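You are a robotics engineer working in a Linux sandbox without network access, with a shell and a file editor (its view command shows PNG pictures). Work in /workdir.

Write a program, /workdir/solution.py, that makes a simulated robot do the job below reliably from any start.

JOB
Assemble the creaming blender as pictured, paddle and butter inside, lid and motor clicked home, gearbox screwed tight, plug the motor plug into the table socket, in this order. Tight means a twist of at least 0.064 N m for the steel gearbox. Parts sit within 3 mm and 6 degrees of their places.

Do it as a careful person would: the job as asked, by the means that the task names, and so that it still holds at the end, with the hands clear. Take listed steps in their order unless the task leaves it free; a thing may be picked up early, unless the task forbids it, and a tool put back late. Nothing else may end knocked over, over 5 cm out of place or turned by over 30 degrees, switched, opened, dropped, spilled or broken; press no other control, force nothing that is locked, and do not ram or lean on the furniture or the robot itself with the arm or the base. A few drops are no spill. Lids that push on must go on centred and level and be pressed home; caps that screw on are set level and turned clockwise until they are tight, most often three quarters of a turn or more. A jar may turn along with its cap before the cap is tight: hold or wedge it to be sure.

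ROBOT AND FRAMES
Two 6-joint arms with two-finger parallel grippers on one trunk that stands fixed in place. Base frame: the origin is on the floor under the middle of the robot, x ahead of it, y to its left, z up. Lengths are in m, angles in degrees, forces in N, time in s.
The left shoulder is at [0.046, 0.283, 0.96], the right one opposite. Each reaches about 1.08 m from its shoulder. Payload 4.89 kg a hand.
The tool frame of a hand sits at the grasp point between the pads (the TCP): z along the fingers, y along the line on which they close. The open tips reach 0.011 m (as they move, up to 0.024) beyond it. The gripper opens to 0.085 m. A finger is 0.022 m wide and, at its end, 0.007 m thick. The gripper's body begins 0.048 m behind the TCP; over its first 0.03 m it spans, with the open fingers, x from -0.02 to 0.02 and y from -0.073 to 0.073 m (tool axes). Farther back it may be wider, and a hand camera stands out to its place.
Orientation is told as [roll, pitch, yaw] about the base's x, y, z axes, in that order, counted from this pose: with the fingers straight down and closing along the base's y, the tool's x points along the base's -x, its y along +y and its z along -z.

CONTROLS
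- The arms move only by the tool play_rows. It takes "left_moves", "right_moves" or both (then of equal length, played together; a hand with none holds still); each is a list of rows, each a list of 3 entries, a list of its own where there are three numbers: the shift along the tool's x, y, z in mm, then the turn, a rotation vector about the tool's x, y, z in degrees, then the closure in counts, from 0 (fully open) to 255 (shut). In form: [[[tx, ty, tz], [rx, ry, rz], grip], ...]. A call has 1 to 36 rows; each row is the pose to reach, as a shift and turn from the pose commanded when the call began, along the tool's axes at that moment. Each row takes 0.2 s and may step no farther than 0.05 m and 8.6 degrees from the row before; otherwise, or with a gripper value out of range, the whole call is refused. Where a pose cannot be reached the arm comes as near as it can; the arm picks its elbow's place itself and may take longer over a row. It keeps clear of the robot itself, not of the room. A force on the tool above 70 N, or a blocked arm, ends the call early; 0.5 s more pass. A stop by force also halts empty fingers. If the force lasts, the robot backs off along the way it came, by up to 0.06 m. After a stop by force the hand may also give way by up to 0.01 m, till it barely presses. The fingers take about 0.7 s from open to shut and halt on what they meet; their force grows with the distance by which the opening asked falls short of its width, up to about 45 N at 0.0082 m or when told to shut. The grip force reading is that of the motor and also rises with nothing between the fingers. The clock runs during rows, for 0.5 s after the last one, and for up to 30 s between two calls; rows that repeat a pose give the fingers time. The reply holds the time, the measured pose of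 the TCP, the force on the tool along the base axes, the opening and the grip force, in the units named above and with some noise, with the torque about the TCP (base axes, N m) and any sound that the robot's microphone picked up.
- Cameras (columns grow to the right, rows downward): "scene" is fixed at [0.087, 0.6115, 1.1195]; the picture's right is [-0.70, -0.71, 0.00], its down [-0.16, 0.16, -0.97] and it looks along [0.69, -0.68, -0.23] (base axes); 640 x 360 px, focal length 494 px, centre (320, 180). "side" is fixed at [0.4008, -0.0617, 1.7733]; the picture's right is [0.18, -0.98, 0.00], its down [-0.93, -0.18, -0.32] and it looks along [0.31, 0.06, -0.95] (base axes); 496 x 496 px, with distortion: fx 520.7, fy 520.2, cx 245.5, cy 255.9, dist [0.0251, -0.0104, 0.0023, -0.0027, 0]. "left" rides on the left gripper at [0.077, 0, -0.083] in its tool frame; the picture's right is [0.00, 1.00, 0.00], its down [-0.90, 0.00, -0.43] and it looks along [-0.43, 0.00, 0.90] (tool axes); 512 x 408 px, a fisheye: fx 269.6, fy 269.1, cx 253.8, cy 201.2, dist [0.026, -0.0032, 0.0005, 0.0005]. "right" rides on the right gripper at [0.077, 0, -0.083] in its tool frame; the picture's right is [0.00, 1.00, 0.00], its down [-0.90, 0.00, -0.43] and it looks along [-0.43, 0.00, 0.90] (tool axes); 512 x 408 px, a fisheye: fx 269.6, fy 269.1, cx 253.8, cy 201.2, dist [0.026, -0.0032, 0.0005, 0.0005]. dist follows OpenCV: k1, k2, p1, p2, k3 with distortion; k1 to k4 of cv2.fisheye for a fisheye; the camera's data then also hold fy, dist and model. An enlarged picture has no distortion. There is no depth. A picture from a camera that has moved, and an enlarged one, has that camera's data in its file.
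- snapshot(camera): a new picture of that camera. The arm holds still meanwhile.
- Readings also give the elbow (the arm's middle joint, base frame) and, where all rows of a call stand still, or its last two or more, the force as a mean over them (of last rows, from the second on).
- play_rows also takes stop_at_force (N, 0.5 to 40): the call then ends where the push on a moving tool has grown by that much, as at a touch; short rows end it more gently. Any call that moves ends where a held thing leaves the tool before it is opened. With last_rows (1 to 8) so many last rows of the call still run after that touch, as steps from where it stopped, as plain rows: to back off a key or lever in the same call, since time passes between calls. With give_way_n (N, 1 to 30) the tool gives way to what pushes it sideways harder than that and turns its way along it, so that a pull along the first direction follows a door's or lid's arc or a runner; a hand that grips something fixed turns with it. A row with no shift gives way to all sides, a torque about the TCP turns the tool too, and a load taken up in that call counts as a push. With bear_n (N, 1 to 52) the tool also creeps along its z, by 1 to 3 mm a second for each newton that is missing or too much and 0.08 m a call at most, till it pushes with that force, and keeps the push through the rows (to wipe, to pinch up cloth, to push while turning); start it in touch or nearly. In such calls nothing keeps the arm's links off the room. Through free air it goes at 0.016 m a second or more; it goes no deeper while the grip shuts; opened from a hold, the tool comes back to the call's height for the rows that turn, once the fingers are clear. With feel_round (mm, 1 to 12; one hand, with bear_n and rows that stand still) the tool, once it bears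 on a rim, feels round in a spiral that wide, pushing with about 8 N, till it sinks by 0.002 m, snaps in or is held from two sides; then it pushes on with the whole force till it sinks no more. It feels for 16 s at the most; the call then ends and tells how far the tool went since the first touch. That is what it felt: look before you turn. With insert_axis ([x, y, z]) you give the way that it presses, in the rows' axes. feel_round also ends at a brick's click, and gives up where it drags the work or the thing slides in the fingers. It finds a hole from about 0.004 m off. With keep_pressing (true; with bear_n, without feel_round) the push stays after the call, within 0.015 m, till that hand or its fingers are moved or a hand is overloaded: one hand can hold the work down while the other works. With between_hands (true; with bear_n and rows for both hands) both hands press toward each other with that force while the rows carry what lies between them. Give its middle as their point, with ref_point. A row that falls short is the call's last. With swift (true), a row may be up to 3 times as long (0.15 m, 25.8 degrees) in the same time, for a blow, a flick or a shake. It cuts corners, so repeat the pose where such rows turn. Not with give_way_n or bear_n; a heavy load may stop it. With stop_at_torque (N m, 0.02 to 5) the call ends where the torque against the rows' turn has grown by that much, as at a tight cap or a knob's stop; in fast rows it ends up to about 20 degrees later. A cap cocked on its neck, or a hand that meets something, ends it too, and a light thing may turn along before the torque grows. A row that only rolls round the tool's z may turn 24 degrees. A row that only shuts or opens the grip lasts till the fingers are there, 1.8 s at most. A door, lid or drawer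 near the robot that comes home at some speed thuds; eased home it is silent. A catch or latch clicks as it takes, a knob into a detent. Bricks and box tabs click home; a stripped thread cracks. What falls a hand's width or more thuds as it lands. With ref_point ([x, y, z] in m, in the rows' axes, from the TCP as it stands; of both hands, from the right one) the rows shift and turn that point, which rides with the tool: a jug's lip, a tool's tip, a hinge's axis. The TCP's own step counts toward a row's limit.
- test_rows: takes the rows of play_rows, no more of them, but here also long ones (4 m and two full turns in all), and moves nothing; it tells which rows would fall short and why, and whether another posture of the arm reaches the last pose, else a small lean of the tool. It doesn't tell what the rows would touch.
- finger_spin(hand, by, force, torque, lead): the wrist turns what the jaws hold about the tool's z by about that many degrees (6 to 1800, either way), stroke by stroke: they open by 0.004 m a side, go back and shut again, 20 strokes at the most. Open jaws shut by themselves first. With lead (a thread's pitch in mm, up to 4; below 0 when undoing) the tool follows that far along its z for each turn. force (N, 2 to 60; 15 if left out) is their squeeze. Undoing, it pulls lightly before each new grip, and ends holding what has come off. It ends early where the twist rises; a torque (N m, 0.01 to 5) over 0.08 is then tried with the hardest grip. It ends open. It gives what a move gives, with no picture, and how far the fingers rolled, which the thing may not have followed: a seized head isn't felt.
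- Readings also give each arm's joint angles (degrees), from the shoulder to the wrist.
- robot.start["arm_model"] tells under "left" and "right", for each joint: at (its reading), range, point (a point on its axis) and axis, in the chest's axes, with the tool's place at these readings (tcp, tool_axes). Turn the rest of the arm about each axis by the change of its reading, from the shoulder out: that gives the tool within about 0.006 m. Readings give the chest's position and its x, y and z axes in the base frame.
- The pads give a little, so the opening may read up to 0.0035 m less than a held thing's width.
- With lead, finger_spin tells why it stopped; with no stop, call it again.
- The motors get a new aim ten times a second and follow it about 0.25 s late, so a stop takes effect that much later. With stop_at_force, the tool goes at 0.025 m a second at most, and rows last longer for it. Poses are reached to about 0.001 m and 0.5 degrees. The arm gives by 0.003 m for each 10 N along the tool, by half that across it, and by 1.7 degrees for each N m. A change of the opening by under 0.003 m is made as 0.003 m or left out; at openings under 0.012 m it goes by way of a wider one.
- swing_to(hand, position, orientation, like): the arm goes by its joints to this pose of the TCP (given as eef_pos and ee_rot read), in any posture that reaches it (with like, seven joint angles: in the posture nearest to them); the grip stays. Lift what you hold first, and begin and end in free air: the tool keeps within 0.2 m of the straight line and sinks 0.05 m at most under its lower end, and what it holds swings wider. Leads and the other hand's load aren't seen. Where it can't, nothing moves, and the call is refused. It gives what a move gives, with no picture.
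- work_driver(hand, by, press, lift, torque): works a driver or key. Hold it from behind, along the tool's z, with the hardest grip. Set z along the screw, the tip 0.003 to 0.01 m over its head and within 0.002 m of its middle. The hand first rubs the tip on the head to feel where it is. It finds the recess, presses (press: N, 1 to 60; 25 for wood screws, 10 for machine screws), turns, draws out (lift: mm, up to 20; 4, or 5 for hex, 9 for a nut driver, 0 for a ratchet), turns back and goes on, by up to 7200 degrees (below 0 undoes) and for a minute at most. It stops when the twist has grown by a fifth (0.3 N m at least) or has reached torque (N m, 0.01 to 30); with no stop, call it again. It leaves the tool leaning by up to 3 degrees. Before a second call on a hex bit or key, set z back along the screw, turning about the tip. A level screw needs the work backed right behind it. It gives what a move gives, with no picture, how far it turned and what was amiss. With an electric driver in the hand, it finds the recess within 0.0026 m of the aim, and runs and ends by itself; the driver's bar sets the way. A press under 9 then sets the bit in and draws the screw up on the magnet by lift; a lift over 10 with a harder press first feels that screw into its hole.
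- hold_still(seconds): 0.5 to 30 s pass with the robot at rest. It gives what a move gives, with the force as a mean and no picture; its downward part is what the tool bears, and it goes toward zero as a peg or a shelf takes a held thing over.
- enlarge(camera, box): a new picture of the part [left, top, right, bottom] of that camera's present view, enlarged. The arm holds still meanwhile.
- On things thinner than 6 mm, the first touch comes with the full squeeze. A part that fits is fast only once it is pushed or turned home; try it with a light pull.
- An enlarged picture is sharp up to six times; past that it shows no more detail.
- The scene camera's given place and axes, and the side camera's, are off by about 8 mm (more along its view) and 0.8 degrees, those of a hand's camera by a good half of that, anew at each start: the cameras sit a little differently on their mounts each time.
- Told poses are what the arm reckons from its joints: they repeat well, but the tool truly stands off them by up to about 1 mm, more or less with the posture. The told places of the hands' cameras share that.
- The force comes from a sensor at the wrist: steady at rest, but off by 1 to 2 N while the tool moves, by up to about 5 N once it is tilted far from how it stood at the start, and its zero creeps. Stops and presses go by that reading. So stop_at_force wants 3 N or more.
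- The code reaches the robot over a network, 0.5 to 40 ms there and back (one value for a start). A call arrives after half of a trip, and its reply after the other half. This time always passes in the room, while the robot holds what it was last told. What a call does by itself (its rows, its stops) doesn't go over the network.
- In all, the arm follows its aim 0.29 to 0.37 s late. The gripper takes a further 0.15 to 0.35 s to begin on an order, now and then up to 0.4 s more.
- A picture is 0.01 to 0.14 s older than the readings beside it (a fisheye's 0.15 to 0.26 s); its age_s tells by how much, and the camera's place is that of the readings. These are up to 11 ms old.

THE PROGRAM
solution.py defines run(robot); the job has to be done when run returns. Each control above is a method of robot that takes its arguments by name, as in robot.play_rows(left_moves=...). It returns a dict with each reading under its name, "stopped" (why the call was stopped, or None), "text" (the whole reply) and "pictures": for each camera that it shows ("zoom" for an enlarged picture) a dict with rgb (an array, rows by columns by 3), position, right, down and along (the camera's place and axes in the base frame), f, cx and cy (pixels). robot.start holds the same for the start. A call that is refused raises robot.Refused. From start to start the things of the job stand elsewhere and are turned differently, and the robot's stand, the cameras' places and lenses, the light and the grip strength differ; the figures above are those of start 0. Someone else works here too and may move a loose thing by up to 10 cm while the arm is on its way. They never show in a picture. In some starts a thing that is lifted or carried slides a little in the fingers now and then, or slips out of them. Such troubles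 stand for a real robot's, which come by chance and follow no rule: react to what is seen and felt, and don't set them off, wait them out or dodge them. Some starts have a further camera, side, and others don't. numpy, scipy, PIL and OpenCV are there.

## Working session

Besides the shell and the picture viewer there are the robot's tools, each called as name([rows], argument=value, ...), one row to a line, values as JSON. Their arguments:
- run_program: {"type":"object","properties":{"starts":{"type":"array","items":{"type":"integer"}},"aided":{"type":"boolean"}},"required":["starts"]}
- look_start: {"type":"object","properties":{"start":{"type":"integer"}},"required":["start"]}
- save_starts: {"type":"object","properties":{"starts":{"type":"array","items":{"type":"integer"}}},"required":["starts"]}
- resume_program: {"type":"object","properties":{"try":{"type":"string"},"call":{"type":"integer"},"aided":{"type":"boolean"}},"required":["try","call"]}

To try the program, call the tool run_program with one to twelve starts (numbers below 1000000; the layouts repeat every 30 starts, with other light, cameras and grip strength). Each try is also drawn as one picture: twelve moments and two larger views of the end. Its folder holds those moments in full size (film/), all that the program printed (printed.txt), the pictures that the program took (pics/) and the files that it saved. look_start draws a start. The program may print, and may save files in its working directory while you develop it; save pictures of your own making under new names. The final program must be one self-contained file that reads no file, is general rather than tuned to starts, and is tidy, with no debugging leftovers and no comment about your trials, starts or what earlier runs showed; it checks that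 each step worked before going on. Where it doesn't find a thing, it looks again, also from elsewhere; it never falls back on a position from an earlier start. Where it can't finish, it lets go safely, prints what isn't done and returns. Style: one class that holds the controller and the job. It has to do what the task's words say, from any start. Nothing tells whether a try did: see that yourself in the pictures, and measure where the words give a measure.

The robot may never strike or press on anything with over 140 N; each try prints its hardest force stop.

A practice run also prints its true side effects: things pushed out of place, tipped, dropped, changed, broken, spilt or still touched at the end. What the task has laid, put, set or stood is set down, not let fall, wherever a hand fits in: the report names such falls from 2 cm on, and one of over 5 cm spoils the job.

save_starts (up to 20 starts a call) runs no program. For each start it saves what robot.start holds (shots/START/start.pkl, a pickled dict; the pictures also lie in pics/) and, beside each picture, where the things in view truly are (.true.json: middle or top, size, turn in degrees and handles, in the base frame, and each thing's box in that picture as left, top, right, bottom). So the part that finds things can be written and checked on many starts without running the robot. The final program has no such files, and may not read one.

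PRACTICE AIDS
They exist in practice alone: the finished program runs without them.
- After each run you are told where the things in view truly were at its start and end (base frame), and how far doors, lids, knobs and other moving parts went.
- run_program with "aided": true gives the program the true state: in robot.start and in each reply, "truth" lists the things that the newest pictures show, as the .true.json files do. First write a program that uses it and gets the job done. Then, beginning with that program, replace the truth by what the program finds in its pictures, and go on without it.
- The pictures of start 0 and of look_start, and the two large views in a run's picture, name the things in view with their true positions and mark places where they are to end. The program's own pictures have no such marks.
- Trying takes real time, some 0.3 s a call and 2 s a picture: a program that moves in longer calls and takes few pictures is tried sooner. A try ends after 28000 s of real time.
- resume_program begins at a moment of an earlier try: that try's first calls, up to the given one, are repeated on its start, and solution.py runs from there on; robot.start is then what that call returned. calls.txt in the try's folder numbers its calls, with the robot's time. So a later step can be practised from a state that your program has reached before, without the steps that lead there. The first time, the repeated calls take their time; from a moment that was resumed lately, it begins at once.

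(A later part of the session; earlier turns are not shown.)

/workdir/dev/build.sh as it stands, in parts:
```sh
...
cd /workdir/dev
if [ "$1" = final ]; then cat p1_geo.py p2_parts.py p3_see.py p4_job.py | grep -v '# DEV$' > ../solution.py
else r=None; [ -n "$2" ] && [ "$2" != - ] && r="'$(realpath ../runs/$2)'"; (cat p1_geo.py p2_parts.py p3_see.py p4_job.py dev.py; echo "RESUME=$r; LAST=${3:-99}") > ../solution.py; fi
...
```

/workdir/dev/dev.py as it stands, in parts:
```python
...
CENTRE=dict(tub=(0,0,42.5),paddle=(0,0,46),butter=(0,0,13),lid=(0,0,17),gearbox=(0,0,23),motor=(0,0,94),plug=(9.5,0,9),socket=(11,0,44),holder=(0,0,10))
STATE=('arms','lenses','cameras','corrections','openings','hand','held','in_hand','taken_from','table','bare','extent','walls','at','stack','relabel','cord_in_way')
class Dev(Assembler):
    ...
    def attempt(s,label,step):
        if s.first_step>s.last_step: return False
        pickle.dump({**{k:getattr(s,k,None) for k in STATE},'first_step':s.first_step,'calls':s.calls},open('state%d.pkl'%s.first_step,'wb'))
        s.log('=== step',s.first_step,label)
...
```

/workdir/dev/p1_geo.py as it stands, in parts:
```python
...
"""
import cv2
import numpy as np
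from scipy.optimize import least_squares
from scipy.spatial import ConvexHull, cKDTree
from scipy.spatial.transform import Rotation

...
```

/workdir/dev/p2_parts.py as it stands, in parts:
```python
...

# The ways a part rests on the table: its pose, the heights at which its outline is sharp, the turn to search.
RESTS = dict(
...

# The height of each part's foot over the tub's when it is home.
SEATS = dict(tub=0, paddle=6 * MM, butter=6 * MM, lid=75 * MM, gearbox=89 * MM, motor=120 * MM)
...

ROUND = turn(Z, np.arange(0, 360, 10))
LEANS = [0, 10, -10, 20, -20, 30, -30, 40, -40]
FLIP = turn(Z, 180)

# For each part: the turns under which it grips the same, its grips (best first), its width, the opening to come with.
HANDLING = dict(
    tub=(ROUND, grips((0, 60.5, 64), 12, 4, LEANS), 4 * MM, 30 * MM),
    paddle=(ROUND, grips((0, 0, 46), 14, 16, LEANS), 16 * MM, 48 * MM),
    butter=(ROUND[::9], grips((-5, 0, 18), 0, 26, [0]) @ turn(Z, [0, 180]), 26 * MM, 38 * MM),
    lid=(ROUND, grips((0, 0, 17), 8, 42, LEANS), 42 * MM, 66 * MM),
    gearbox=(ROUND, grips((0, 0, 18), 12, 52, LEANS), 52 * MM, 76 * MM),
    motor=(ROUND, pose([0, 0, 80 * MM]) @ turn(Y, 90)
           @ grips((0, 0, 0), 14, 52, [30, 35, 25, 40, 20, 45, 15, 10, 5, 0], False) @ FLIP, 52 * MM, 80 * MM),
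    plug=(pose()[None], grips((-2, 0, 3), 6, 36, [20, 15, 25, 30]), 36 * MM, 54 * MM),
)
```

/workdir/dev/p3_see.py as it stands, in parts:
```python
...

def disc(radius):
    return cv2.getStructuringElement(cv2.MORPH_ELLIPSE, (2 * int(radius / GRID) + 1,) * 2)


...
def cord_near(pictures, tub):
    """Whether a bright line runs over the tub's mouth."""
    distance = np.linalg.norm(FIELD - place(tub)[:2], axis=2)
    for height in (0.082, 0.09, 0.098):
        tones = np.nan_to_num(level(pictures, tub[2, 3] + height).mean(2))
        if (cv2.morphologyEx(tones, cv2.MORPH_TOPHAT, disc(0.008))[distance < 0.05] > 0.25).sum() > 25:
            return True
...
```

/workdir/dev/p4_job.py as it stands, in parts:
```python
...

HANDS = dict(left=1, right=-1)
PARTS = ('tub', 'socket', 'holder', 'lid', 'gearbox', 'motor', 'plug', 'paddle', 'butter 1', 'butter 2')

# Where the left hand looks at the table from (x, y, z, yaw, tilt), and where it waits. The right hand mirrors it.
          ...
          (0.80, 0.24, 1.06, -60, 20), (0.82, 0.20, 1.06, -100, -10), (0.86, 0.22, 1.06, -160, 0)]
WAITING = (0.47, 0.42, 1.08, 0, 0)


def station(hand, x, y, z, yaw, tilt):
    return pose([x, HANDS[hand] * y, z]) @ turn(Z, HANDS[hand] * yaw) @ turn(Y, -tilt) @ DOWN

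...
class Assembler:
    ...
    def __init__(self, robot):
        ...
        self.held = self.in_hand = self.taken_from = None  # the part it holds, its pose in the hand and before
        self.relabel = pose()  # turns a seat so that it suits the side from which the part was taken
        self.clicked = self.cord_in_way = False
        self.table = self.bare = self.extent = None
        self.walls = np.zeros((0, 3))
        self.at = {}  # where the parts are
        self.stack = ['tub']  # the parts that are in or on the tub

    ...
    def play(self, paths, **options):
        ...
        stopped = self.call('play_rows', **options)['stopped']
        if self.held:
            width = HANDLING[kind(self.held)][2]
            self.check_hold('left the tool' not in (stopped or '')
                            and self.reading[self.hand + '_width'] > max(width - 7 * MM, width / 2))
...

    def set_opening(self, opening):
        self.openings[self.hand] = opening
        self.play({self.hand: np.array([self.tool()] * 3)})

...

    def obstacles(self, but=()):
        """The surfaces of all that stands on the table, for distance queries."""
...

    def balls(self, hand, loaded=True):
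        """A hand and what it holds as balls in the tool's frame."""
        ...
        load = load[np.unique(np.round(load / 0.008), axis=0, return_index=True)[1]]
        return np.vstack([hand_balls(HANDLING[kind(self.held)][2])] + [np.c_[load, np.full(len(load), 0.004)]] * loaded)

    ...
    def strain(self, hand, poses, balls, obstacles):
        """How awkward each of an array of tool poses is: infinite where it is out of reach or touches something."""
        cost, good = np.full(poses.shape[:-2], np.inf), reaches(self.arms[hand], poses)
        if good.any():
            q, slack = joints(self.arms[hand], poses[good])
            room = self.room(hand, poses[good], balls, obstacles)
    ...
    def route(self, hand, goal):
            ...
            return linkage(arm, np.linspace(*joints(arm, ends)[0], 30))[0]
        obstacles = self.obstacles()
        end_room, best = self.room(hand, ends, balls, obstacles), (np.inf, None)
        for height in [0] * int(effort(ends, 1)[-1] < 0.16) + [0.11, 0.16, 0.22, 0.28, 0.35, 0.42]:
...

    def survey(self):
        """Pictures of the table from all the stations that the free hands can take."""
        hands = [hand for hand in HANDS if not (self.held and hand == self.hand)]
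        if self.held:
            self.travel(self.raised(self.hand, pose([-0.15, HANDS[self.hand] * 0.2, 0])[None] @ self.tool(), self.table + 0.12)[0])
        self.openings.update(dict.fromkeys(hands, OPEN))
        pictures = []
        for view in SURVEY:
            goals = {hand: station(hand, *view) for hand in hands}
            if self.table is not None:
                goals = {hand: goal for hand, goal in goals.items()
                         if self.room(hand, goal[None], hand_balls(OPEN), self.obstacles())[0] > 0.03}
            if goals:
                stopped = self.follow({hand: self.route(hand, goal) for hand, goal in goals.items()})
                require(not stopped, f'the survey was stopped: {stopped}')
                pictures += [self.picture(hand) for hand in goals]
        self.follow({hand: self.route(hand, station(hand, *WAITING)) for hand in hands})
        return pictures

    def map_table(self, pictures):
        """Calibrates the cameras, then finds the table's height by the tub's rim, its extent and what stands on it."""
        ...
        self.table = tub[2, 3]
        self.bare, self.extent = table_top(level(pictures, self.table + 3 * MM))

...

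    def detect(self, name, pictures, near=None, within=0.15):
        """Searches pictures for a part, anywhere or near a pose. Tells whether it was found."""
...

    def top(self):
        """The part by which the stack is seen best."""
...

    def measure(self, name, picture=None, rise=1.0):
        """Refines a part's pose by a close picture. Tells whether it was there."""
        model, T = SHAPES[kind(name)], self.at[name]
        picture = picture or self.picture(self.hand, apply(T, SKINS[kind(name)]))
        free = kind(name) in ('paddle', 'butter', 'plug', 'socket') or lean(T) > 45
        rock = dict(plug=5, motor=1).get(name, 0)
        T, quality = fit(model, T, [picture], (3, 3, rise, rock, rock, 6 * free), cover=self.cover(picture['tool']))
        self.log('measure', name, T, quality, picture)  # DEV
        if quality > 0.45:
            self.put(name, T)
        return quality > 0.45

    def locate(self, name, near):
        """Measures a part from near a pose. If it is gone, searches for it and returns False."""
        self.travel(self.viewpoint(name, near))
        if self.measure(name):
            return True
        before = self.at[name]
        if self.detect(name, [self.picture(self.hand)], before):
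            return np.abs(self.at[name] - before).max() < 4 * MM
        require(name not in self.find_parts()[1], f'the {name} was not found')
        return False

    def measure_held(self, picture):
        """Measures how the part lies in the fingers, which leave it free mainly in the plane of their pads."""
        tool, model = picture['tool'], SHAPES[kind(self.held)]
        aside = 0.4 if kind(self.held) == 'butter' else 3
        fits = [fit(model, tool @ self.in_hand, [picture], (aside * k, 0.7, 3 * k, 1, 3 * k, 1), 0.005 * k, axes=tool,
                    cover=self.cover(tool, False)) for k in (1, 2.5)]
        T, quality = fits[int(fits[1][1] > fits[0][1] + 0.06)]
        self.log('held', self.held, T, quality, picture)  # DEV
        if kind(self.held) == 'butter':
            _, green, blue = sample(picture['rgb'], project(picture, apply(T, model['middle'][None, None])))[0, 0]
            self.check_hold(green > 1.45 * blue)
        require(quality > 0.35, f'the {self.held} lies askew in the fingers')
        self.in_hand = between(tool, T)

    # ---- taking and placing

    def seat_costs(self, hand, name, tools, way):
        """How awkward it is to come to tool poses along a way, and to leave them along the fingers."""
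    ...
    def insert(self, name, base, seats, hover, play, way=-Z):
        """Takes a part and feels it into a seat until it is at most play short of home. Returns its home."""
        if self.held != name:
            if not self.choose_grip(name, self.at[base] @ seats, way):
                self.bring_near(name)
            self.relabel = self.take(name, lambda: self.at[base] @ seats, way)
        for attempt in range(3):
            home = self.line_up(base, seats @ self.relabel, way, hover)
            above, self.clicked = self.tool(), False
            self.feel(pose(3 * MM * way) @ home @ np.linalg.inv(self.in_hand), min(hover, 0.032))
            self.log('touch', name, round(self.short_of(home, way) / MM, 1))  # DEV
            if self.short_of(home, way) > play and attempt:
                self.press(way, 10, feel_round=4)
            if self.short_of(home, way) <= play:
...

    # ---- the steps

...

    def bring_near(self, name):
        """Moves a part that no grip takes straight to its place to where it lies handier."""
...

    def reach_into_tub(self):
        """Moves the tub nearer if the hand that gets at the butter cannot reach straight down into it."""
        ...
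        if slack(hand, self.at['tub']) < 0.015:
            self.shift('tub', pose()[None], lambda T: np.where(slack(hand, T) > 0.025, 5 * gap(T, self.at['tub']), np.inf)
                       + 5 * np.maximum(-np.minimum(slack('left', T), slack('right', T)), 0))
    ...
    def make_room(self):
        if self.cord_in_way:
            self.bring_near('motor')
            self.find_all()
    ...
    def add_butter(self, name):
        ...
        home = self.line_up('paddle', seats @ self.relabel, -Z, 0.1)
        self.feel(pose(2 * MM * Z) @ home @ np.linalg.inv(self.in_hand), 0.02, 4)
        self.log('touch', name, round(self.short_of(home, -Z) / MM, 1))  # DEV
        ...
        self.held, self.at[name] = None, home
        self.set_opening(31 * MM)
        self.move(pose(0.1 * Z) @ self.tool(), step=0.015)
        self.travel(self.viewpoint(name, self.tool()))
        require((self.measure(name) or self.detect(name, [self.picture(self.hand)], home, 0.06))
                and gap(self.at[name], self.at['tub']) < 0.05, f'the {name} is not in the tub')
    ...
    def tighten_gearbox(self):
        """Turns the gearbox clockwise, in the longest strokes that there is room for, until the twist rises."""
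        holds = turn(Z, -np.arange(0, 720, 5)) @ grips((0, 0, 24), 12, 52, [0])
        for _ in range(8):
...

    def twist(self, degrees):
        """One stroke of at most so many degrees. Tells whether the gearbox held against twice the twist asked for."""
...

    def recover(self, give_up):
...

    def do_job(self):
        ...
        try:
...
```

View /tmp/a.png

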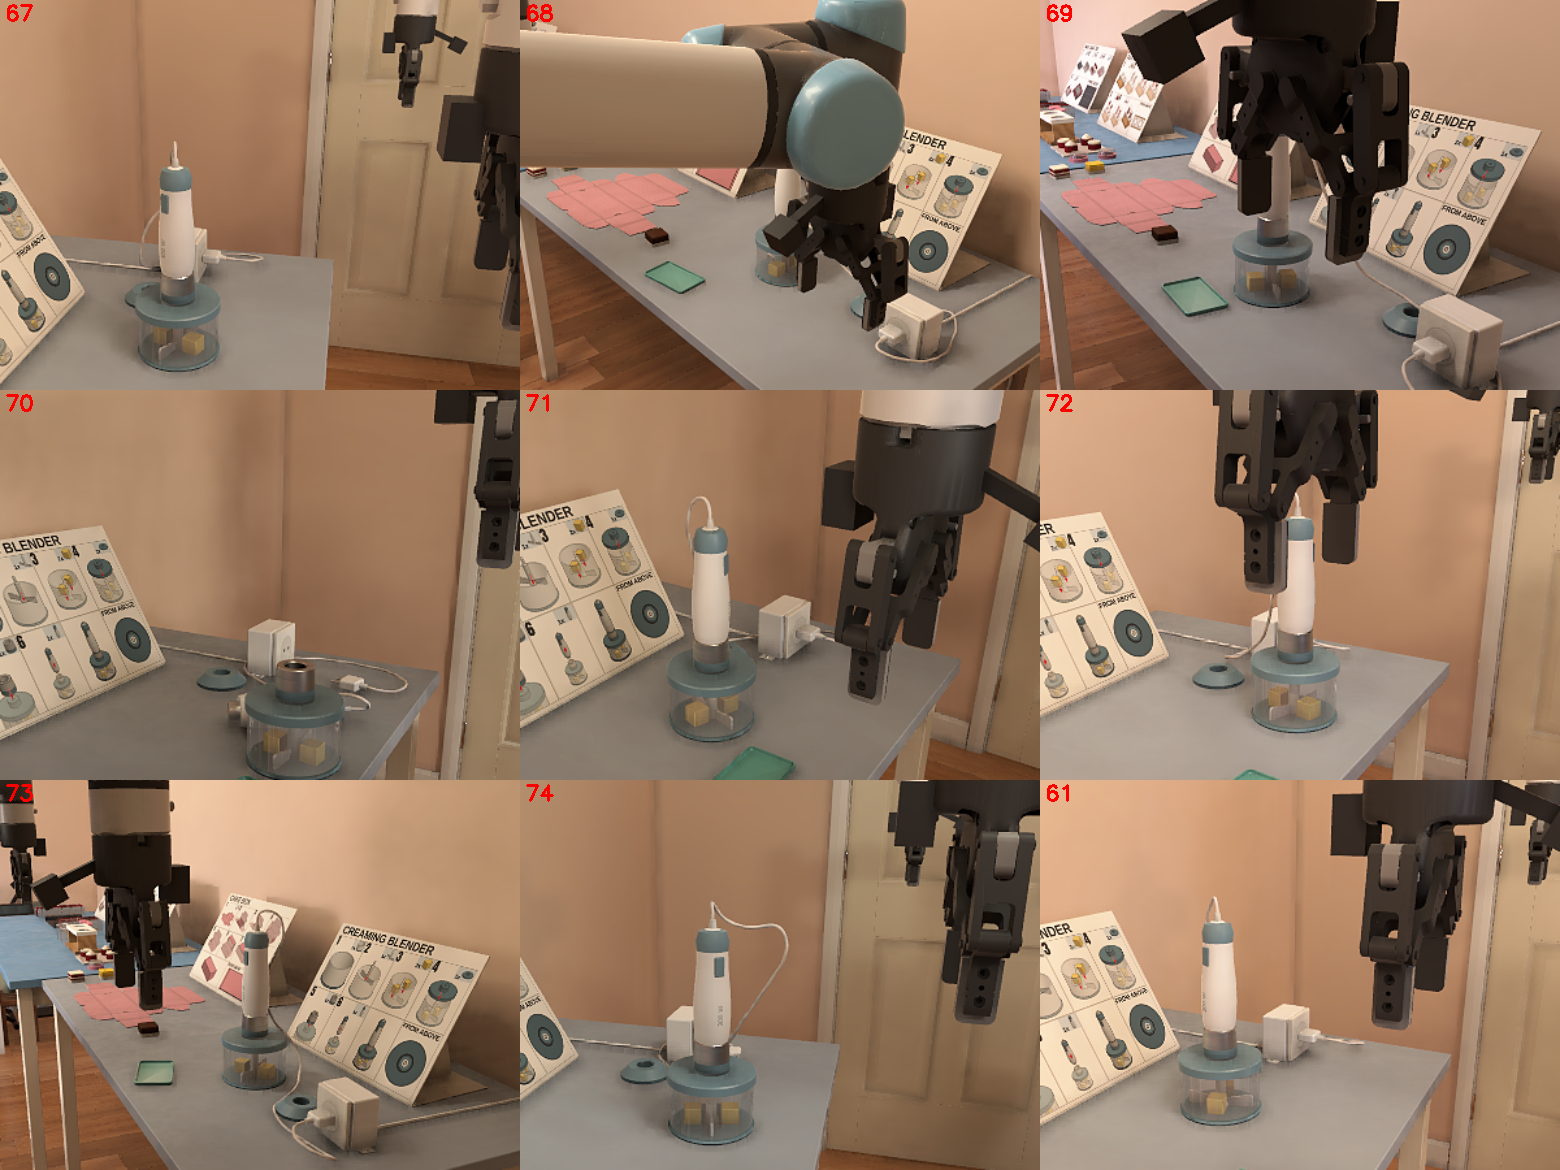

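```bash
cd /workdir/dev; cp p4_job.py old_p4.py; python3 - <<'E'
s=open('p1_geo.py').read()
s=s.replace("import cv2\n","from collections import namedtuple\n\nimport cv2\n")
open('p1_geo.py','w').write(s)
s=open('p2_parts.py').read()
a=s.index("# The ways a part rests"); b=s.index("# The height of each part's foot")
s=s[:a]+'''def rest(x, z, pitch, roll=0):
    return pose([x * MM, 0, z * MM]) @ turn(Y, pitch) @ turn(Z, roll)


# The ways a part rests on the table: its pose, the heights at which its outline is sharp, the turn to search.
RESTS = dict(
    tub=[(pose(), [85], 0)],
    socket=[(pose(), [85], 180)],
    holder=[(pose(), [10], 0)],
    lid=[(pose(), [10], 0), (rest(0, 34, 180), [30], 0)],
    gearbox=[(pose(), [46], 0), (rest(0, 46, 180), [46], 0), (rest(-23, 27.5, 93), [26], 360)],
    motor=[(rest(0, 4, 0), [165], 0), (rest(-94, 29, 92, 180), [25], 360)],
    plug=[(pose(), [10], 360)],
    paddle=[(pose(), [3, 20, 65], 180), (rest(-30, 12.3, 93.7, 90), [10], 360)],
    butter=[(rest(0, 3, 0), [25], 90)],
)

'''+s[b:]
a=s.index("ROUND = turn(Z")
s=s[:a]+'''ROUND = turn(Z, np.arange(0, 360, 10))
LEANS = [0, 10, -10, 20, -20, 30, -30, 40, -40]
FLIP = turn(Z, 180)
ALONG_MOTOR = pose([0, 0, 80 * MM]) @ turn(Y, 90)
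ROCKED = pose(9 * MM * Z) @ turn(X, [0, 12, -12]) @ pose(-9 * MM * Z)

# The turns under which a part grips the same, its grips (best first), its width there and the opening to come with.
Grips = namedtuple('Grips', 'turns holds width opening')

# The grips in which the parts are put in their places.
FITTING = dict(
    tub=Grips(ROUND, grips((0, 60.5, 64), 12, 4, LEANS), 4 * MM, 30 * MM),
    paddle=Grips(ROUND, np.vstack([grips((0, 0, z), 14, 16, LEANS) for z in (46, 54)]), 16 * MM, 40 * MM),
    butter=Grips(ROUND[::9], grips((-5, 0, 18), 0, 26, [0]) @ turn(Z, [0, 180]), 26 * MM, 38 * MM),
    lid=Grips(ROUND, grips((0, 0, 17), 8, 42, LEANS), 42 * MM, 60 * MM),
    gearbox=Grips(ROUND, grips((0, 0, 18), 12, 52, LEANS), 52 * MM, 68 * MM),
    motor=Grips(ROUND, ALONG_MOTOR @ grips((0, 0, 0), 14, 52, [30, 35, 25, 40, 20, 45, 15, 10, 5, 0], False) @ FLIP,
                52 * MM, 68 * MM),
    plug=Grips(ROCKED, grips((-2, 0, 3), 6, 36, [20, 15, 25, 30]), 36 * MM, 50 * MM),
)

# The grips for only moving a part that lies out of reach or hemmed in.
MOVING = dict(
    FITTING,
    butter=FITTING['butter']._replace(holds=grips((0, 0, 8), 4, 26, LEANS)),
    lid=FITTING['lid']._replace(holds=grips((0, 0, 17), 8, 42, LEANS + [50, -50])),
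    gearbox=FITTING['gearbox']._replace(holds=grips((0, 0, 14), 12, 52, LEANS + [50, -50, 60, -60])),
    paddle=FITTING['paddle']._replace(holds=grips((0, 0, 40), 10, 16, LEANS + [50, -50, 60, -60])),
    motor=FITTING['motor']._replace(holds=(ALONG_MOTOR @ grips((0, 0, 0), 14, 52, [0, 15, -15, 30, -30, 45, -45], False)
                                           [:, None] @ turn(Z, [180, 0])).reshape(-1, 4, 4)),
    plug=FITTING['plug']._replace(holds=(grips((-2, 0, 3), 6, 36, LEANS)[:, None] @ turn(Z, [0, 180])).reshape(-1, 4, 4)),
)

# The grips for picking up a part that has fallen over.
RIGHTING = dict(
    paddle=FITTING['paddle']._replace(holds=grips((0, 0, 34), 5, 16, [90, -90, 105, -105, 75, -75, 120, -120], False)),
    lid=Grips(ROUND, turn(Y, 180) @ grips((0, 64.5, -8), 4, 4, [0, 15, -15, 30, -30]), 4 * MM, 20 * MM),
    gearbox=FITTING['gearbox']._replace(holds=grips((0, 0, 16), 8, 52, np.arange(180, -180, -15), False)),
)
'''
open('p2_parts.py','w').write(s)

s=open('p4_job.py').read()
def swap(a,b,new):
    global s
    i=s.index(a); j=s.index(b,i); s=s[:i]+new+s[j:]
def rep(a,b):
    global s
    assert a in s,a
    s=s.replace(a,b)
rep('''        self.relabel = pose()  # turns a seat so that it suits the side from which the part was taken
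''','''        self.grips = None  # the kind of grip in use
''')
rep("        self.walls = np.zeros((0, 3))\n","        self.walls = np.zeros((0, 3))\n        self.misses = 0  # the surveys that did not show all parts\n")
rep("width = HANDLING[kind(self.held)][2]\n            self.check_hold(","width = self.grips.width\n            self.check_hold(")
swap("    def obstacles(","    def balls(",'''    def obstacles(self, but=(), cord=False):
        """The surfaces of all that stands on the table, for distance queries, and maybe the room of the hanging cord."""
        skins = [apply(T, SKINS[kind(name)]) for name, T in self.at.items() if name != self.held and name not in but]
        if cord and 'motor' in self.at and self.held != 'motor' and lean(self.at['motor']) < 30:
            top = place(self.at['motor']) + 0.21 * Z
            foot = place(self.at['socket']) + 0.07 * unit(top - place(self.at['socket'])) * [1, 1, 0]
            skins.append(np.linspace(top + ring(40, 0, 12), foot, 25).reshape(-1, 3))
        return cKDTree(np.vstack([self.walls] + skins))

''')
rep("hand_balls(HANDLING[kind(self.held)][2])] + [np.c_[load, np.full(len(load), 0.004)]] * loaded)","hand_balls(self.grips.width)] + [np.c_[load, np.full(len(load), 0.004)]] * loaded)")
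rep('''        cost, good = np.full(poses.shape[:-2], np.inf), reaches(self.arms[hand], poses)
''','''        cost, good = np.full(poses.shape[:-2], np.inf), reaches(self.arms[hand], poses)
        good &= (poses[..., 2, :3] @ balls[:, :3].T - balls[:, 3]).min(-1) + poses[..., 2, 3] > self.table
''')
rep("        obstacles = self.obstacles()\n        end_room","        obstacles = self.obstacles(cord=True)\n        end_room")
swap("    def survey(","    def map_table(",'''    def survey(self):
        """Pictures of the table from all the stations that are clear. After a miss the stations lie elsewhere."""
        self.openings = dict.fromkeys(HANDS, OPEN)
        pictures = []
        for view in np.add(SURVEY, ASIDE[self.misses % len(ASIDE)]):
            goals = {hand: station(hand, *view) for hand in HANDS}
            if self.table is not None:
                obstacles = self.obstacles(cord=True)
                goals = {hand: goal for hand, goal in goals.items()
                         if self.room(hand, goal[None], hand_balls(OPEN), obstacles)[0] > 0.03}
            if goals:
                stopped = self.follow({hand: self.route(hand, goal) for hand, goal in goals.items()})
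                require(not stopped, f'the survey was stopped: {stopped}')
                pictures += [self.picture(hand) for hand in goals]
        self.follow({hand: self.route(hand, station(hand, *WAITING)) for hand in HANDS})
        return pictures

''')
rep("WAITING = (","ASIDE = [(0, 0, 0, 0, 0), (-0.08, -0.03, -0.02, 10, 0), (0.01, 0.08, 0, -15, 8)]\nWAITING = (")
swap("    def detect(","    def top(",'''    def guesses(self, name, pictures, near):
        """Poses at which a part may lie, the likeliest first, each with its rank and the play in its turn."""
        model, rests = SHAPES[kind(name)], RESTS[kind(name)]
        free = self.extent & ~self.taken(0, [name, 'holder'] + self.stack * (kind(name) == 'butter'))
        if name == 'paddle':
            free &= cv2.erode(self.extent.astype(np.uint8), disc(0.014)).astype(bool) & ~self.taken(0.012, [name])
            for corners in self.others(0.004):
                free &= ~footprint(corners, 0.012)
        if kind(name) == 'butter':
            tones = np.nan_to_num(level(pictures, self.table + 0.03))
            free &= (tones[..., 1] - tones[..., 2] > 0.18) & (tones[..., 1] > 0)
        searches = [(self.table, free, *rest) for rest in rests]
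        if name in SEATS and 'tub' in self.at:
            seated = self.table + SEATS[name]
            if name in self.stack:
                searches = [(seated, free | self.taken(0, set(self.at) - set(self.stack)), *rests[0])]
            elif name == self.due():
                searches.append((seated, around(self.at['tub'], 0.02), pose(), *rests[0][1:]))
        found = []
        for foot, allowed, rest, heights, span in searches:
            edge_maps = {height: grain(level(pictures, foot + height * MM)) for height in heights}
            places = likely_places(model, rest, edge_maps, span, allowed & (near is None or around(near, 0.15)), 20)
            found += [(rank, pose([x, y, foot]) @ turn(Z, yaw + flip) @ rest, 8 * (span > 0))
                      for rank, (_, x, y, yaw) in enumerate(places) for flip in [0, 180][:1 + (span == 360)]]
        return sorted(found, key=lambda guess: guess[0])

    def detect(self, name, pictures, near=None):
        """Searches pictures for a part, anywhere or near a pose. Tells whether it was found."""
        best, enough = (0, None), 0.36 if near is None else 0.45
        qs = []  # DEV
        for rank, guess, play in self.guesses(name, pictures, near):
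            if rank and best[0] > max(0.58 - 0.04 * rank, enough + 0.03):
                break
            T, quality = fit(SHAPES[kind(name)], guess, pictures, (4, 4, 1.5, 0, 0, play), count=60 + 80 * (near is not None))
            best = max(best, (quality, T), key=lambda option: option[0])
            qs.append(quality)  # DEV
        self.log('detect', name, len(qs), np.round(sorted(qs)[::-1][:4], 2), np.argmax(qs + [0]), best[0] and round(lean(best[1])))  # DEV
        if best[0] > enough:
            self.put(name, best[1])
        return best[0] > enough

    def find_parts(self):
        """Surveys the table and notes where the stack and all loose parts are. Returns the pictures and what is missing."""
        pictures = self.survey()
        if self.table is None:
            self.map_table(pictures)
        self.bare = table_top(level(pictures, self.table + 3 * MM))[0] & self.extent
        loose = [name for name in PARTS if name not in self.stack]
        missing = [self.top()] * (not self.detect(self.top(), pictures))
        before = {name: self.at.pop(name) for name in loose if name in self.at}
        missing += [name for name in loose if not self.detect(name, pictures) and name != 'holder']
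        self.at = {**before, **self.at}
        self.misses += bool(missing)
        if not len(self.walls):
            self.walls = np.vstack([self.walls] + [wall(corners, self.table) for corners in self.others(0.012)])
        return pictures, missing

    def due(self):
        """The part that goes on the stack next."""
        return next((name for name in ('paddle', 'lid', 'gearbox', 'motor') if name not in self.stack), None)

''')
rep("        self.bare, self.extent = table_top(level(pictures, self.table + 3 * MM))","        self.extent = table_top(level(pictures, self.table + 3 * MM))[1]")
swap("    def measure(","    # ---- the steps",'''    def measure(self, name, picture=None, rise=1.0):
        """Refines a part's pose by a close picture. Tells whether it was there."""
        model, T = SHAPES[kind(name)], self.at[name]
        picture = picture or self.picture(self.hand, apply(T, SKINS[kind(name)]))
        yaw = 6 * (kind(name) in ('paddle', 'butter', 'plug', 'socket') or 45 < lean(T) < 135)
        rocks = [0] if name in self.stack + ['socket'] else [dict(plug=5, motor=1).get(name, 0), 8]
        fits = [fit(model, T, [picture], (3, 3, rise + rock / 3, rock, rock, yaw), cover=self.cover(picture['tool']))
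                for rock in rocks]
        T, quality = fits[-1 if fits[-1][1] > fits[0][1] + 0.08 else 0]
        self.log('measure', name, T, quality, picture)  # DEV
        if quality > 0.45:
            self.put(name, T)
        return quality > 0.45

    def look_around(self, name):
        """Searches the surroundings of a part's place from two heights. Tells whether it was found."""
        pictures = [self.picture(self.hand)]
        self.travel(self.raised(self.hand, pose(0.07 * Z) @ self.tool()[None], self.table + 0.12)[0])
        return self.detect(name, pictures + [self.picture(self.hand)], self.at[name])

    def locate(self, name, near):
        """Measures a part from near a pose. If it is gone, searches for it and returns False."""
        self.travel(self.viewpoint(name, near))
        if self.measure(name):
            return True
        before = self.at[name]
        if not self.look_around(name):
            require(not self.held, f'the {name} is not where it was')
            require(name not in self.find_parts()[1], f'the {name} was not found')
        return gap(self.at[name], before) < 3 * MM and np.linalg.norm(rotvec(between(before, self.at[name]))) < 5

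    def measure_held(self, also=np.zeros((0, 3))):
        """Measures how the part lies in the fingers, which leave it free in the plane of their pads.

        Returns the picture, which shows some more points too.
        """
        tool, model = self.tool(), SHAPES[kind(self.held)]
        picture = self.picture(self.hand, np.vstack([apply(tool @ self.in_hand, SKINS[kind(self.held)]), also]))
        soft = kind(self.held) == 'butter'
        fits = [fit(model, tool @ turn(Y, swing) @ self.in_hand, [picture], ((0.4 if soft else 3) * k, 0.7, 3 * k, 1, 3 * k, 1),
                    0.005 * k, axes=tool, cover=self.cover(tool, False))
                for k, swing in [(1, 0)] + [(2.5, swing) for swing in ([0] if soft else [0, 15, -15, 30, -30, 45, -45])]]
        T, quality = max(fits, key=lambda option: option[1] + 0.06 * (option is fits[0]))
        self.log('held', self.held, T, quality, picture)  # DEV
        if soft:
            _, green, blue = sample(picture['rgb'], project(picture, apply(T, model['middle'][None, None])))[0, 0]
            self.check_hold(green > 1.45 * blue)
        require(quality > 0.33, f'the {self.held} lies askew in the fingers')
        self.in_hand = between(tool, T)
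        return picture

    # ---- taking and placing

    def seat_costs(self, hand, name, tools, opening, way=None):
        """How awkward it is to come to tool poses from above or along a way, and to leave them along the fingers."""
        if kind(name) == 'butter' and way is not None:
            tools, opening = pose(0.035 * Z) @ tools, LOOSE
        balls, obstacles = hand_balls(opening), self.obstacles([name])
        cost = self.strain(hand, tools, balls, obstacles)
        good = np.isfinite(cost)
        for stage in (pose(0.05 * (Z if way is None else -way)) @ tools[good], tools[good] @ pose(-0.05 * Z)):
            cost[good] = np.maximum(cost[good], self.strain(hand, stage, balls, obstacles))
        return cost

    def placing_costs(self, hand, name, grips, goals, way, extra=0):
        """For each hold, how awkward the best of some goals is."""
        costs = self.seat_costs(hand, name, goals[:, None] @ grips.holds, grips.opening, way)
        return (costs + np.reshape(extra, (-1, 1))).min(0)

    def choose_grip(self, name, grips, goals=None, way=None, extra=0):
        """The best hand, turn and hold for taking a part, if need be to one of some poses, or None."""
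        best = (np.inf, None)
        for hand in HANDS:
            cost = self.seat_costs(hand, name, self.at[name] @ grips.turns[:, None] @ grips.holds, grips.opening)
            cost += np.linspace(0, 1, len(grips.holds)) + 0.1 * (hand != self.hand)
            cost += 0.3 * np.abs(grips.turns[:, None, 2, 1] > 0)
            if goals is not None and np.isfinite(cost).any():
                cost += self.placing_costs(hand, name, grips, goals, way, extra)
            i, j = np.unravel_index(cost.argmin(), cost.shape)
            best = min(best, (cost[i, j], (hand, grips.turns[i], grips.holds[j])), key=lambda option: option[0])
        self.log('grip', name, round(best[0], 2), best[1] and (best[1][0], np.round(joints(self.arms[best[1][0]], self.at[name] @ best[1][1] @ best[1][2])[0]), round(180 - lean(self.at[name] @ best[1][1] @ best[1][2]))))  # DEV
        return best[1]

    def choose_goal(self, goals, way=None, extra=0):
        """The number of the pose to which the held part is brought most easily."""
        arm, tools = self.arms[self.hand], goals @ np.linalg.inv(self.in_hand)
        cost = self.seat_costs(self.hand, self.held, tools, self.grips.opening, way) + extra
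        cost += np.abs(joints(arm, tools)[0] - joints(arm, self.tool())[0]).sum(1) / 800
        require(np.isfinite(cost.min()), f'the {self.held} cannot be brought to its place in this grip')
        return cost.argmin()

    def grasp(self, name, grips, turned_by, hold, back=0.05):
        """Comes to a part along the fingers and closes them on it."""
        tool, self.openings[self.hand] = self.at[name] @ turned_by @ hold, grips.opening
        self.travel(tool @ pose(-back * Z))
        if self.feel(tool, 0) and np.linalg.norm(place(tool) - place(self.tool())) > 4 * MM:
            self.move(self.tool() @ pose(-back * Z))
            require(False, f'the fingers met something on their way to the {name}')
        if kind(name) == 'butter':
            self.pinch(grips.width)
        else:
            self.set_opening(max(grips.width - 14 * MM, 0))
        found = self.reading[self.hand + '_width']
        self.log('grasp', name, found, self.reading[self.hand + '_grip_force'])  # DEV
        if abs(found - grips.width) > 3 * MM:
            self.let_go(grips.opening, back)
            require(False, f'the fingers did not close well on the {name}')
        self.held, self.grips = name, grips
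        self.in_hand = np.linalg.inv(turned_by @ hold if name == 'paddle' else hold)
        self.taken_from = tool @ self.in_hand

    def pinch(self, width):
        """Closes on something soft in short steps, just until the fingers feel it."""
        for squeeze in (1 * MM, 1.35 * MM):
            self.set_opening(width - squeeze + 3.4 * MM, 5)
            self.set_opening(width - squeeze, 6)
            if self.reading[self.hand + '_grip_force'] > 0.6:
                break

    def let_go(self, opening=None, back=0.05):
        self.held = None
        self.set_opening(opening or self.grips.opening)
        self.move(self.tool() @ pose(-back * Z), step=0.02)

    def take(self, name, grips, goals=lambda: None, way=None, extra=0):
        """Picks a part up so that it can go to one of the poses that goals() gives. Tells whether a grip allows that."""
        for _ in range(4):
            choice = self.choose_grip(name, grips, goals(), way, extra)
            if not choice:
                return False
            hand, turned_by, hold = choice
            self.use(hand)
            self.openings[hand] = grips.opening
            if self.locate(name, self.at[name] @ turned_by @ hold @ pose(-0.05 * Z)):
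                self.grasp(name, grips, turned_by, hold)
                self.move(pose(0.05 * Z) @ self.tool(), step=0.015)
                self.log('lifted', self.reading[hand + '_force'], self.reading[hand + '_wrist_torque'], np.round((self.tool() @ self.in_hand)[:3, 2], 2))  # DEV
                return True
        require(False, f'the {name} could not be measured')

    def set_down(self, goals, extra=0):
        """Sets the held part down on the table, at the best of some poses."""
        name, T = self.held, goals[self.choose_goal(goals, None, extra)]
        aim = lambda height: pose(height * Z) @ T @ np.linalg.inv(self.in_hand)
        self.travel(aim(0.04))
        try:
            self.measure_held()
        except RuntimeError:
            require(self.held, f'the {name} was lost on the way')
        self.move(aim(0.04))
        self.feel(aim(-4 * MM), 0.014)
        self.put(name, self.tool() @ self.in_hand)
        self.let_go()

    def spots(self, name, wish):
        """Poses on bare spots of the table for a part, and how poorly each suits. wish(poses) adds to that."""
        free = (self.bare | footprint(apply(self.at[name], SKINS[kind(name)]), 0.02)) & self.extent
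        free &= ~self.taken(0, self.stack if name == 'tub' else [name])
        space = cv2.distanceTransform(free.astype(np.uint8), cv2.DIST_L2, 3) * GRID
        room = cv2.distanceTransform((free | ~self.extent).astype(np.uint8), cv2.DIST_L2, 3) * GRID
        places = FIELD[::8, ::8][space[::8, ::8] > 0.02]
        rests = dict(motor=ROUND[::2] @ RESTS['motor'][1][0], plug=ROUND[::2], paddle=ROUND[:18:3]).get(name, pose()[None])
        poses = (pose(np.c_[places, np.full(len(places), self.table)])[:, None] @ rests).reshape(-1, 4, 4)
        under = cells(apply(poses, SKINS[kind(name)][::17]))
        cost = np.where(space[under].min(1) > 4 * MM, 3 * np.exp(-room[under].min(1) / 0.03) + wish(poses), np.inf)
        turns = ROUND[::2] if len(rests) == 1 else pose()[None]
        best = np.argsort(cost)[:200 // len(turns)]
        require(np.isfinite(cost[best]).any(), f'there is no free spot for the {name}')
        return (poses[best, None] @ turns).reshape(-1, 4, 4), np.repeat(cost[best], len(turns))

    def handy(self, name):
        """Tells for poses of a part on the table how poorly it could be taken on from there."""
        middle, socket = pose([0.72, 0, 0]), self.at['socket']
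        if name == 'motor':
            return lambda T: 4 * gap(T @ pose(0.25 * Z), socket) + 4 * gap(T @ pose(0.08 * Z), middle) + T[:, 0, 2]
        if name == 'plug':
            return lambda T: 6 * gap(T, socket @ pose(-0.13 * X)) - 1.5 * T[:, :3, 0] @ socket[:3, 0]
        return lambda T: 6 * gap(T, middle)

    def shift(self, name, wish):
        """Moves a part to a bare spot of the table."""
        goals, extra = self.spots(name, wish)
        require(self.take(name, MOVING[kind(name)], lambda: goals, None, extra), f'no grip on the {name} is within reach')
        self.set_down(goals, extra)

    def plan_hand_over(self, taker, goals, way):
        """Where the held part is best offered to the other hand, and that hand's turn and hold on it."""
        grips, giving = FITTING[self.held], np.linalg.inv(self.in_hand)
        own, other, obstacles = hand_balls(self.grips.width + 0.016), hand_balls(grips.opening), self.obstacles()
        taking = (grips.turns[:, None] @ grips.holds).reshape(-1, 4, 4)
        apart = np.array([(cdist(points, apply(giving, own[:, :3])) - other[:, 3:] - own[:, 3]).min()
                          for points in apply(taking, other[:, :3])])
        hold_costs = np.where(apart > 3 * MM, 4 * np.exp(-apart / 0.012), np.inf)
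        hold_costs += np.tile(self.placing_costs(taker, self.held, grips, goals, way), len(grips.turns))
        holds = np.argsort(hold_costs)[:60]
        poses = (pose(np.add(OFFERS, self.table * Z))[:, None] @ pose(R=Rotation.random(500, 0).as_matrix())).reshape(-1, 4, 4)

        def costs(hand, tools, balls):
            from_own_side = HANDS[hand] * tools[..., 1, 2] < -0.35
            cost = np.full(from_own_side.shape, np.inf)
            cost[from_own_side] = self.strain(hand, tools[from_own_side], balls, obstacles)
            return cost

        offers = costs(self.hand, poses @ giving, self.balls(self.hand)) + 4 * place(poses)[:, 2]
        best = np.argsort(offers)[:150]
        tools = poses[best, None] @ taking[holds]
        cost = offers[best, None] + hold_costs[holds] + np.maximum(costs(taker, tools, other),
                                                                   costs(taker, tools @ pose(-0.09 * Z), other))
        i, j = np.unravel_index(cost.argmin(), cost.shape)
        self.log('hand over', cost[i, j], apart[holds[j]], np.round(tools[i, j][:3, 2:].T, 2), np.round((poses[best[i]] @ giving)[:3, 2], 2))  # DEV
        require(np.isfinite(cost[i, j]), f'the {self.held} cannot be passed to the other hand')
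        turn_number, hold_number = divmod(holds[j], len(grips.holds))
        return poses[best[i]], grips.turns[turn_number], grips.holds[hold_number]

    def hand_over(self, goals, way):
        """Passes the held part to the other hand, in a grip with which it can go to one of some poses."""
        name, giver, opening = self.held, self.hand, self.grips.opening
        taker, = set(HANDS) - {giver}
        offer, turned_by, hold = self.plan_hand_over(taker, goals, way)
        self.travel(offer @ np.linalg.inv(self.in_hand))
        self.measure_held()
        self.move(offer @ np.linalg.inv(self.in_hand))
        self.at[name], self.hand, self.held = offer, taker, None
        try:
            self.grasp(name, FITTING[name], turned_by, hold, 0.09)
        except RuntimeError:
            self.travel(station(taker, *WAITING))
            self.hand, self.held = giver, name
            raise
        self.hand = giver
        self.let_go(opening, 0.09)
        self.use(taker)
        self.held = name

    def fetch(self, name, goals, way):
        """Gets a part into a hand, in a grip with which it can go to one of the poses that goals() gives."""
        for _ in range(3):
            if self.held == name or self.take(name, FITTING[kind(name)], goals, way):
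                return
            if name in RIGHTING and lean(self.at[name]) > 45:
                require(self.take(name, RIGHTING[name]), f'no grip on the fallen {name} is within reach')
                return self.hand_over(goals(), way)
            self.shift(name, self.handy(name))
        require(False, f'no grip takes the {name} to its place')

    def line_up(self, base, seats, way, hover):
        """Brings the held part to hover before the best of its seats on a base. Returns its pose when home there."""
        sight = self.top() if base == 'tub' else base
        aim = lambda: pose(-hover * way) @ self.at[base] @ seat @ np.linalg.inv(self.in_hand)
        for _ in range(4):
            seat = seats[self.choose_goal(self.at[base] @ seats, way)]
            if self.locate(sight, aim()):
                break
        else:
            require(False, f'the {sight} could not be measured')
        for _ in range(4):
            self.travel(aim())
            points = outline(SHAPES[sight], self.at[sight], place(self.view(self.hand, self.tool())['eye']))[0]
            seen = in_view(self.view(self.hand, self.tool()), points, self.cover(self.tool()))
            picture = self.measure_held(points[seen])
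            if seen.mean() > 0.5:
                require(self.measure(sight, picture), f'the {sight} has moved')
            off = between(self.tool(), aim())
            if np.linalg.norm(place(off)) < 2.5 * MM and np.linalg.norm(rotvec(off)) < 2:
                break
            seat = seats[self.choose_goal(self.at[base] @ seats, way)]
        self.move(aim())
        return self.at[base] @ seat

    def short_of(self, home, way):
        """How far the held part still has to go along a way."""
        return (place(home) - place(self.tool() @ self.in_hand)) @ way

    def insert(self, name, base, seats, hover, play, way=-Z):
        """Takes a part and feels it into a seat until it is at most play short of home. Returns its home."""
        self.fetch(name, lambda: self.at[base] @ seats, way)
        for attempt in range(3):
            home = self.line_up(base, seats, way, hover)
            above, self.clicked = self.tool(), False
            self.feel(pose(3 * MM * way) @ home @ np.linalg.inv(self.in_hand), min(hover, 0.032))
            self.log('touch', name, round(self.short_of(home, way) / MM, 1))  # DEV
            if self.short_of(home, way) > play and attempt:
                self.press(way, 10, feel_round=4)
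            if self.short_of(home, way) <= play:
                return home
            self.move(above, step=0.01)
        require(False, f'the {name} does not go into its place')

    def click_home(self, home, way):
        """Presses the held part until it clicks."""
        for force in (26, 34, 44):
            if not self.clicked:
                self.press(way, force)
                self.log('press', force, round(self.short_of(home, way) / MM, 1), self.clicked)  # DEV
        if not self.clicked:
            self.move(pose(-0.03 * way) @ self.tool(), step=0.01)
            require(False, f'the {self.held} did not click')

    def leave(self, name, home, tolerance=4 * MM):
        """Lets go of a part that is in its place, and looks whether it stays there."""
        self.at[name] = home
        self.let_go()
        self.travel(self.viewpoint(name, self.tool()))
        require((self.measure(name, rise=3) or self.look_around(name))
                and np.abs(place(self.at[name]) - place(home)).max() < tolerance, f'the {name} did not stay in its place')
        self.at[name] = pose(place(home), (self.at[name] if name == 'paddle' else home)[:3, :3])
        self.stack.append(name)

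''')
swap("    def bring_near(","    def reach_into_tub","")
rep("self.shift('tub', pose()[None], lambda T:","self.shift('tub', lambda T:")
rep("self.bring_near('motor')","self.shift('motor', self.handy('motor'))")
swap("        if self.held != name:\n            self.reach_into_tub()","        self.feel(pose(2 * MM * Z) @ home",'''        if self.held != name:
            if gap(self.at[name], self.at['tub']) < 0.05:
                return self.stack.append(name)
            self.reach_into_tub()
        seats = turn(Z, [90, -90]) @ pose([28 * MM, 0, 0])
        for other in {'butter 1', 'butter 2'} - {name}:
            if gap(self.at[other], self.at['tub']) < 0.05:
                seats = seats[[np.argmax(gap(self.at['paddle'] @ seats, self.at[other]))]]
        self.fetch(name, lambda: self.at['paddle'] @ seats, -Z)
        home = self.line_up('paddle', seats, -Z, 0.1)
''')
rep("self.set_opening(31 * MM)","self.set_opening(LOOSE)")
rep("HANDS = dict(left=1, right=-1)\n","HANDS = dict(left=1, right=-1)\nLOOSE = 31 * MM  # the opening that lets go of butter inside the tub\n")
rep("WAITING = (0.47, 0.42, 1.08, 0, 0)\n","WAITING = (0.47, 0.42, 1.08, 0, 0)\n\n# The places over the table at which one hand may pass a part to the other.\nOFFERS = [(x, y, z) for x in (0.66, 0.76) for y in (-0.04, 0.08) for z in (0.15, 0.22, 0.3)]\n")
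rep("self.detect(name, [self.picture(self.hand)], home, 0.06)","self.look_around(name)")
rep('''    def set_opening(self, opening):
        self.openings[self.hand] = opening
        self.play({self.hand: np.array([self.tool()] * 3)})''','''    def set_opening(self, opening, rows=3):
        self.openings[self.hand] = opening
        self.play({self.hand: np.array([self.tool()] * rows)})''')
swap("        holds = turn(Z, -np.arange(0, 720, 5))","    def twist(",'''        turns, hold = turn(Z, -np.arange(0, 720, 5)), grips((0, 0, 24), 12, 52, [0])[0]
        for _ in range(8):
            best = (0, None, None)
            for hand in HANDS:
                free = self.seat_costs(hand, 'gearbox', self.at['gearbox'] @ turns @ hold, FITTING['gearbox'].opening) < 2.5
                runs = [np.argmin(np.r_[free[k:k + 60], False]) for k in range(72)]
                best = max(best, (max(runs) + 0.5 * (hand == self.hand), hand, np.argmax(runs)), key=lambda run: run[0])
            length, hand, first = best
            require(length > 7, 'there is no room to turn the gearbox')
            self.use(hand)
            self.openings[hand] = FITTING['gearbox'].opening
            if not self.locate('gearbox', self.at['gearbox'] @ turns[first] @ hold @ pose(-0.05 * Z)):
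                continue
            self.grasp('gearbox', FITTING['gearbox'], turns[first], hold)
            try:
                tight = self.twist(5 * (int(length) - 5))
            finally:
                self.let_go()
            if tight:
                self.at['gearbox'][2, 3] = self.at['tub'][2, 3] + SEATS['gearbox']
                return
        require(False, 'the gearbox does not get tight')

''')
swap("    def recover(","    def do_job(",'''    def put_away(self):
        """Sets the held part down again: where it came from, or else on a bare spot."""
        goals, extra = self.spots(self.held, self.handy(self.held))
        if lean(self.taken_from) < 5 or self.taken_from[2, 3] < self.table + 0.05:
            goals, extra = np.vstack([goals, [self.taken_from]]), np.r_[extra, extra.min()]
        self.set_down(goals, extra)

    def recover(self, give_up):
        """After a trouble: puts away what is held if there is no use in holding on, and looks at everything anew."""
        if self.held and give_up:
            self.put_away()
        if not self.held and self.table is not None:
            self.find_parts()

''')
rep("            self.recover(True) if self.held else None\n","            if self.held:\n                self.put_away()\n")
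rep("if lean(self.taken_from) < 5 or self.taken_from[2, 3] < self.table + 0.05:","if self.taken_from[2, 3] < self.table + 0.05:")
open('p4_job.py','w').write(s)
s=open('p3_see.py').read()
rep("def disc(radius):",'''def around(T, radius):
    return np.linalg.norm(FIELD - place(T)[:2], axis=2) < radius


def disc(radius):''')
rep('''    distance = np.linalg.norm(FIELD - place(tub)[:2], axis=2)
''','')
rep("[distance < 0.05]","[around(tub, 0.05)]")
open('p3_see.py','w').write(s)
s=open('p1_geo.py').read()
rep("from scipy.spatial.transform","from scipy.spatial.distance import cdist\nfrom scipy.spatial.transform")
open('p1_geo.py','w').write(s)
s=open('dev.py').read()
rep("'relabel',","'grips','misses',")
rep("{**{k:getattr(s,k,None) for k in STATE},","{**{k:getattr(s,k,None) for k in STATE if k!='grips'},'grips':None,")
open('dev.py','w').write(s)
E
./build.sh dev; grep -n HANDLING p*.py; cd /tmp; python3 - <<'E'
import pickle
for s in (30,32,34,50,51,53):
    P,st,x=pickle.load(open(f'/tmp/cal{s}.pkl','rb')); st['misses']=0; pickle.dump((P,st,x),open(f'/tmp/cal{s}.pkl','wb'))
E
python3 /workdir/dev/t8.py 34 53 | sed 's/#0 0s detect//' | tr '\n' ' '
```

```text
1503 ../solution.py
 tub 1 [0.66] 0 0  socket 4 [0.45 0.1  0.09 0.09] 0 0  holder 4 [0.46 0.26 0.21 0.19] 0 0  lid 6 [0.49 0.25 0.23 0.18] 0 0  gearbox 16 [0.44 0.41 0.4  0.39] 0 0  motor 3 [0.72 0.11 0.1 ] 0 0  plug 2 [0.61 0.46] 0 0  paddle 53 [0.5  0.26 0.26 0.24] 52 0  butter 1 1 [0.59] 0 0  butter 2 1 [0.69] 0 0 34 table 0.7384351417842929 cord False 42.6s tub [-0.   0.8 -1.1] socket [-0.1  0.7 -1. ] lid [-1.1  1.5 -1.4] gearbox [ 0.4  0.9 -1.2] motor [-0.3  0.8 -0.6] plug [-0.2  1.3 -1.3] paddle [-0.1  1.4 -2.5] butter 1 [-0.1  1.1 -1. ] butter 2 [ 0.   0.9 -0.8]   tub 1 [0.56] 0 0  socket 5 [0.4  0.11 0.09 0.04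] 0 0  holder 3 [0.47 0.26 0.24] 0 0  lid 6 [0.48 0.27 0.21 0.17] 0 0  gearbox 4 [0.57 0.46 0.39 0.34] 0 0  motor 6 [0.51 0.4  0.23 0.23] 1 92  plug 2 [0.66 0.49] 0 0  paddle 12 [0.49 0.33 0.19 0.19] 0 0  butter 1 1 [0.6] 0 0  butter 2 1 [0.61] 0 0 53 table 0.738677935366746 cord False 27.2s tub [ 0.   0.1 -0.8] socket [-0.3 -0.2 -0.7] lid [-0.3 -0.4 -1.5] gearbox [ 0.1 -0.6 -1.1] motor [ 0.4 -0.9 -1.4] plug [ 0.6  0.9 -0.4] paddle [-0.7 -0.8 -1.6] butter 1 [ 0.2 -0.5 -1. ] butter 2 [-0.1 -0.6 -0.7]  
```

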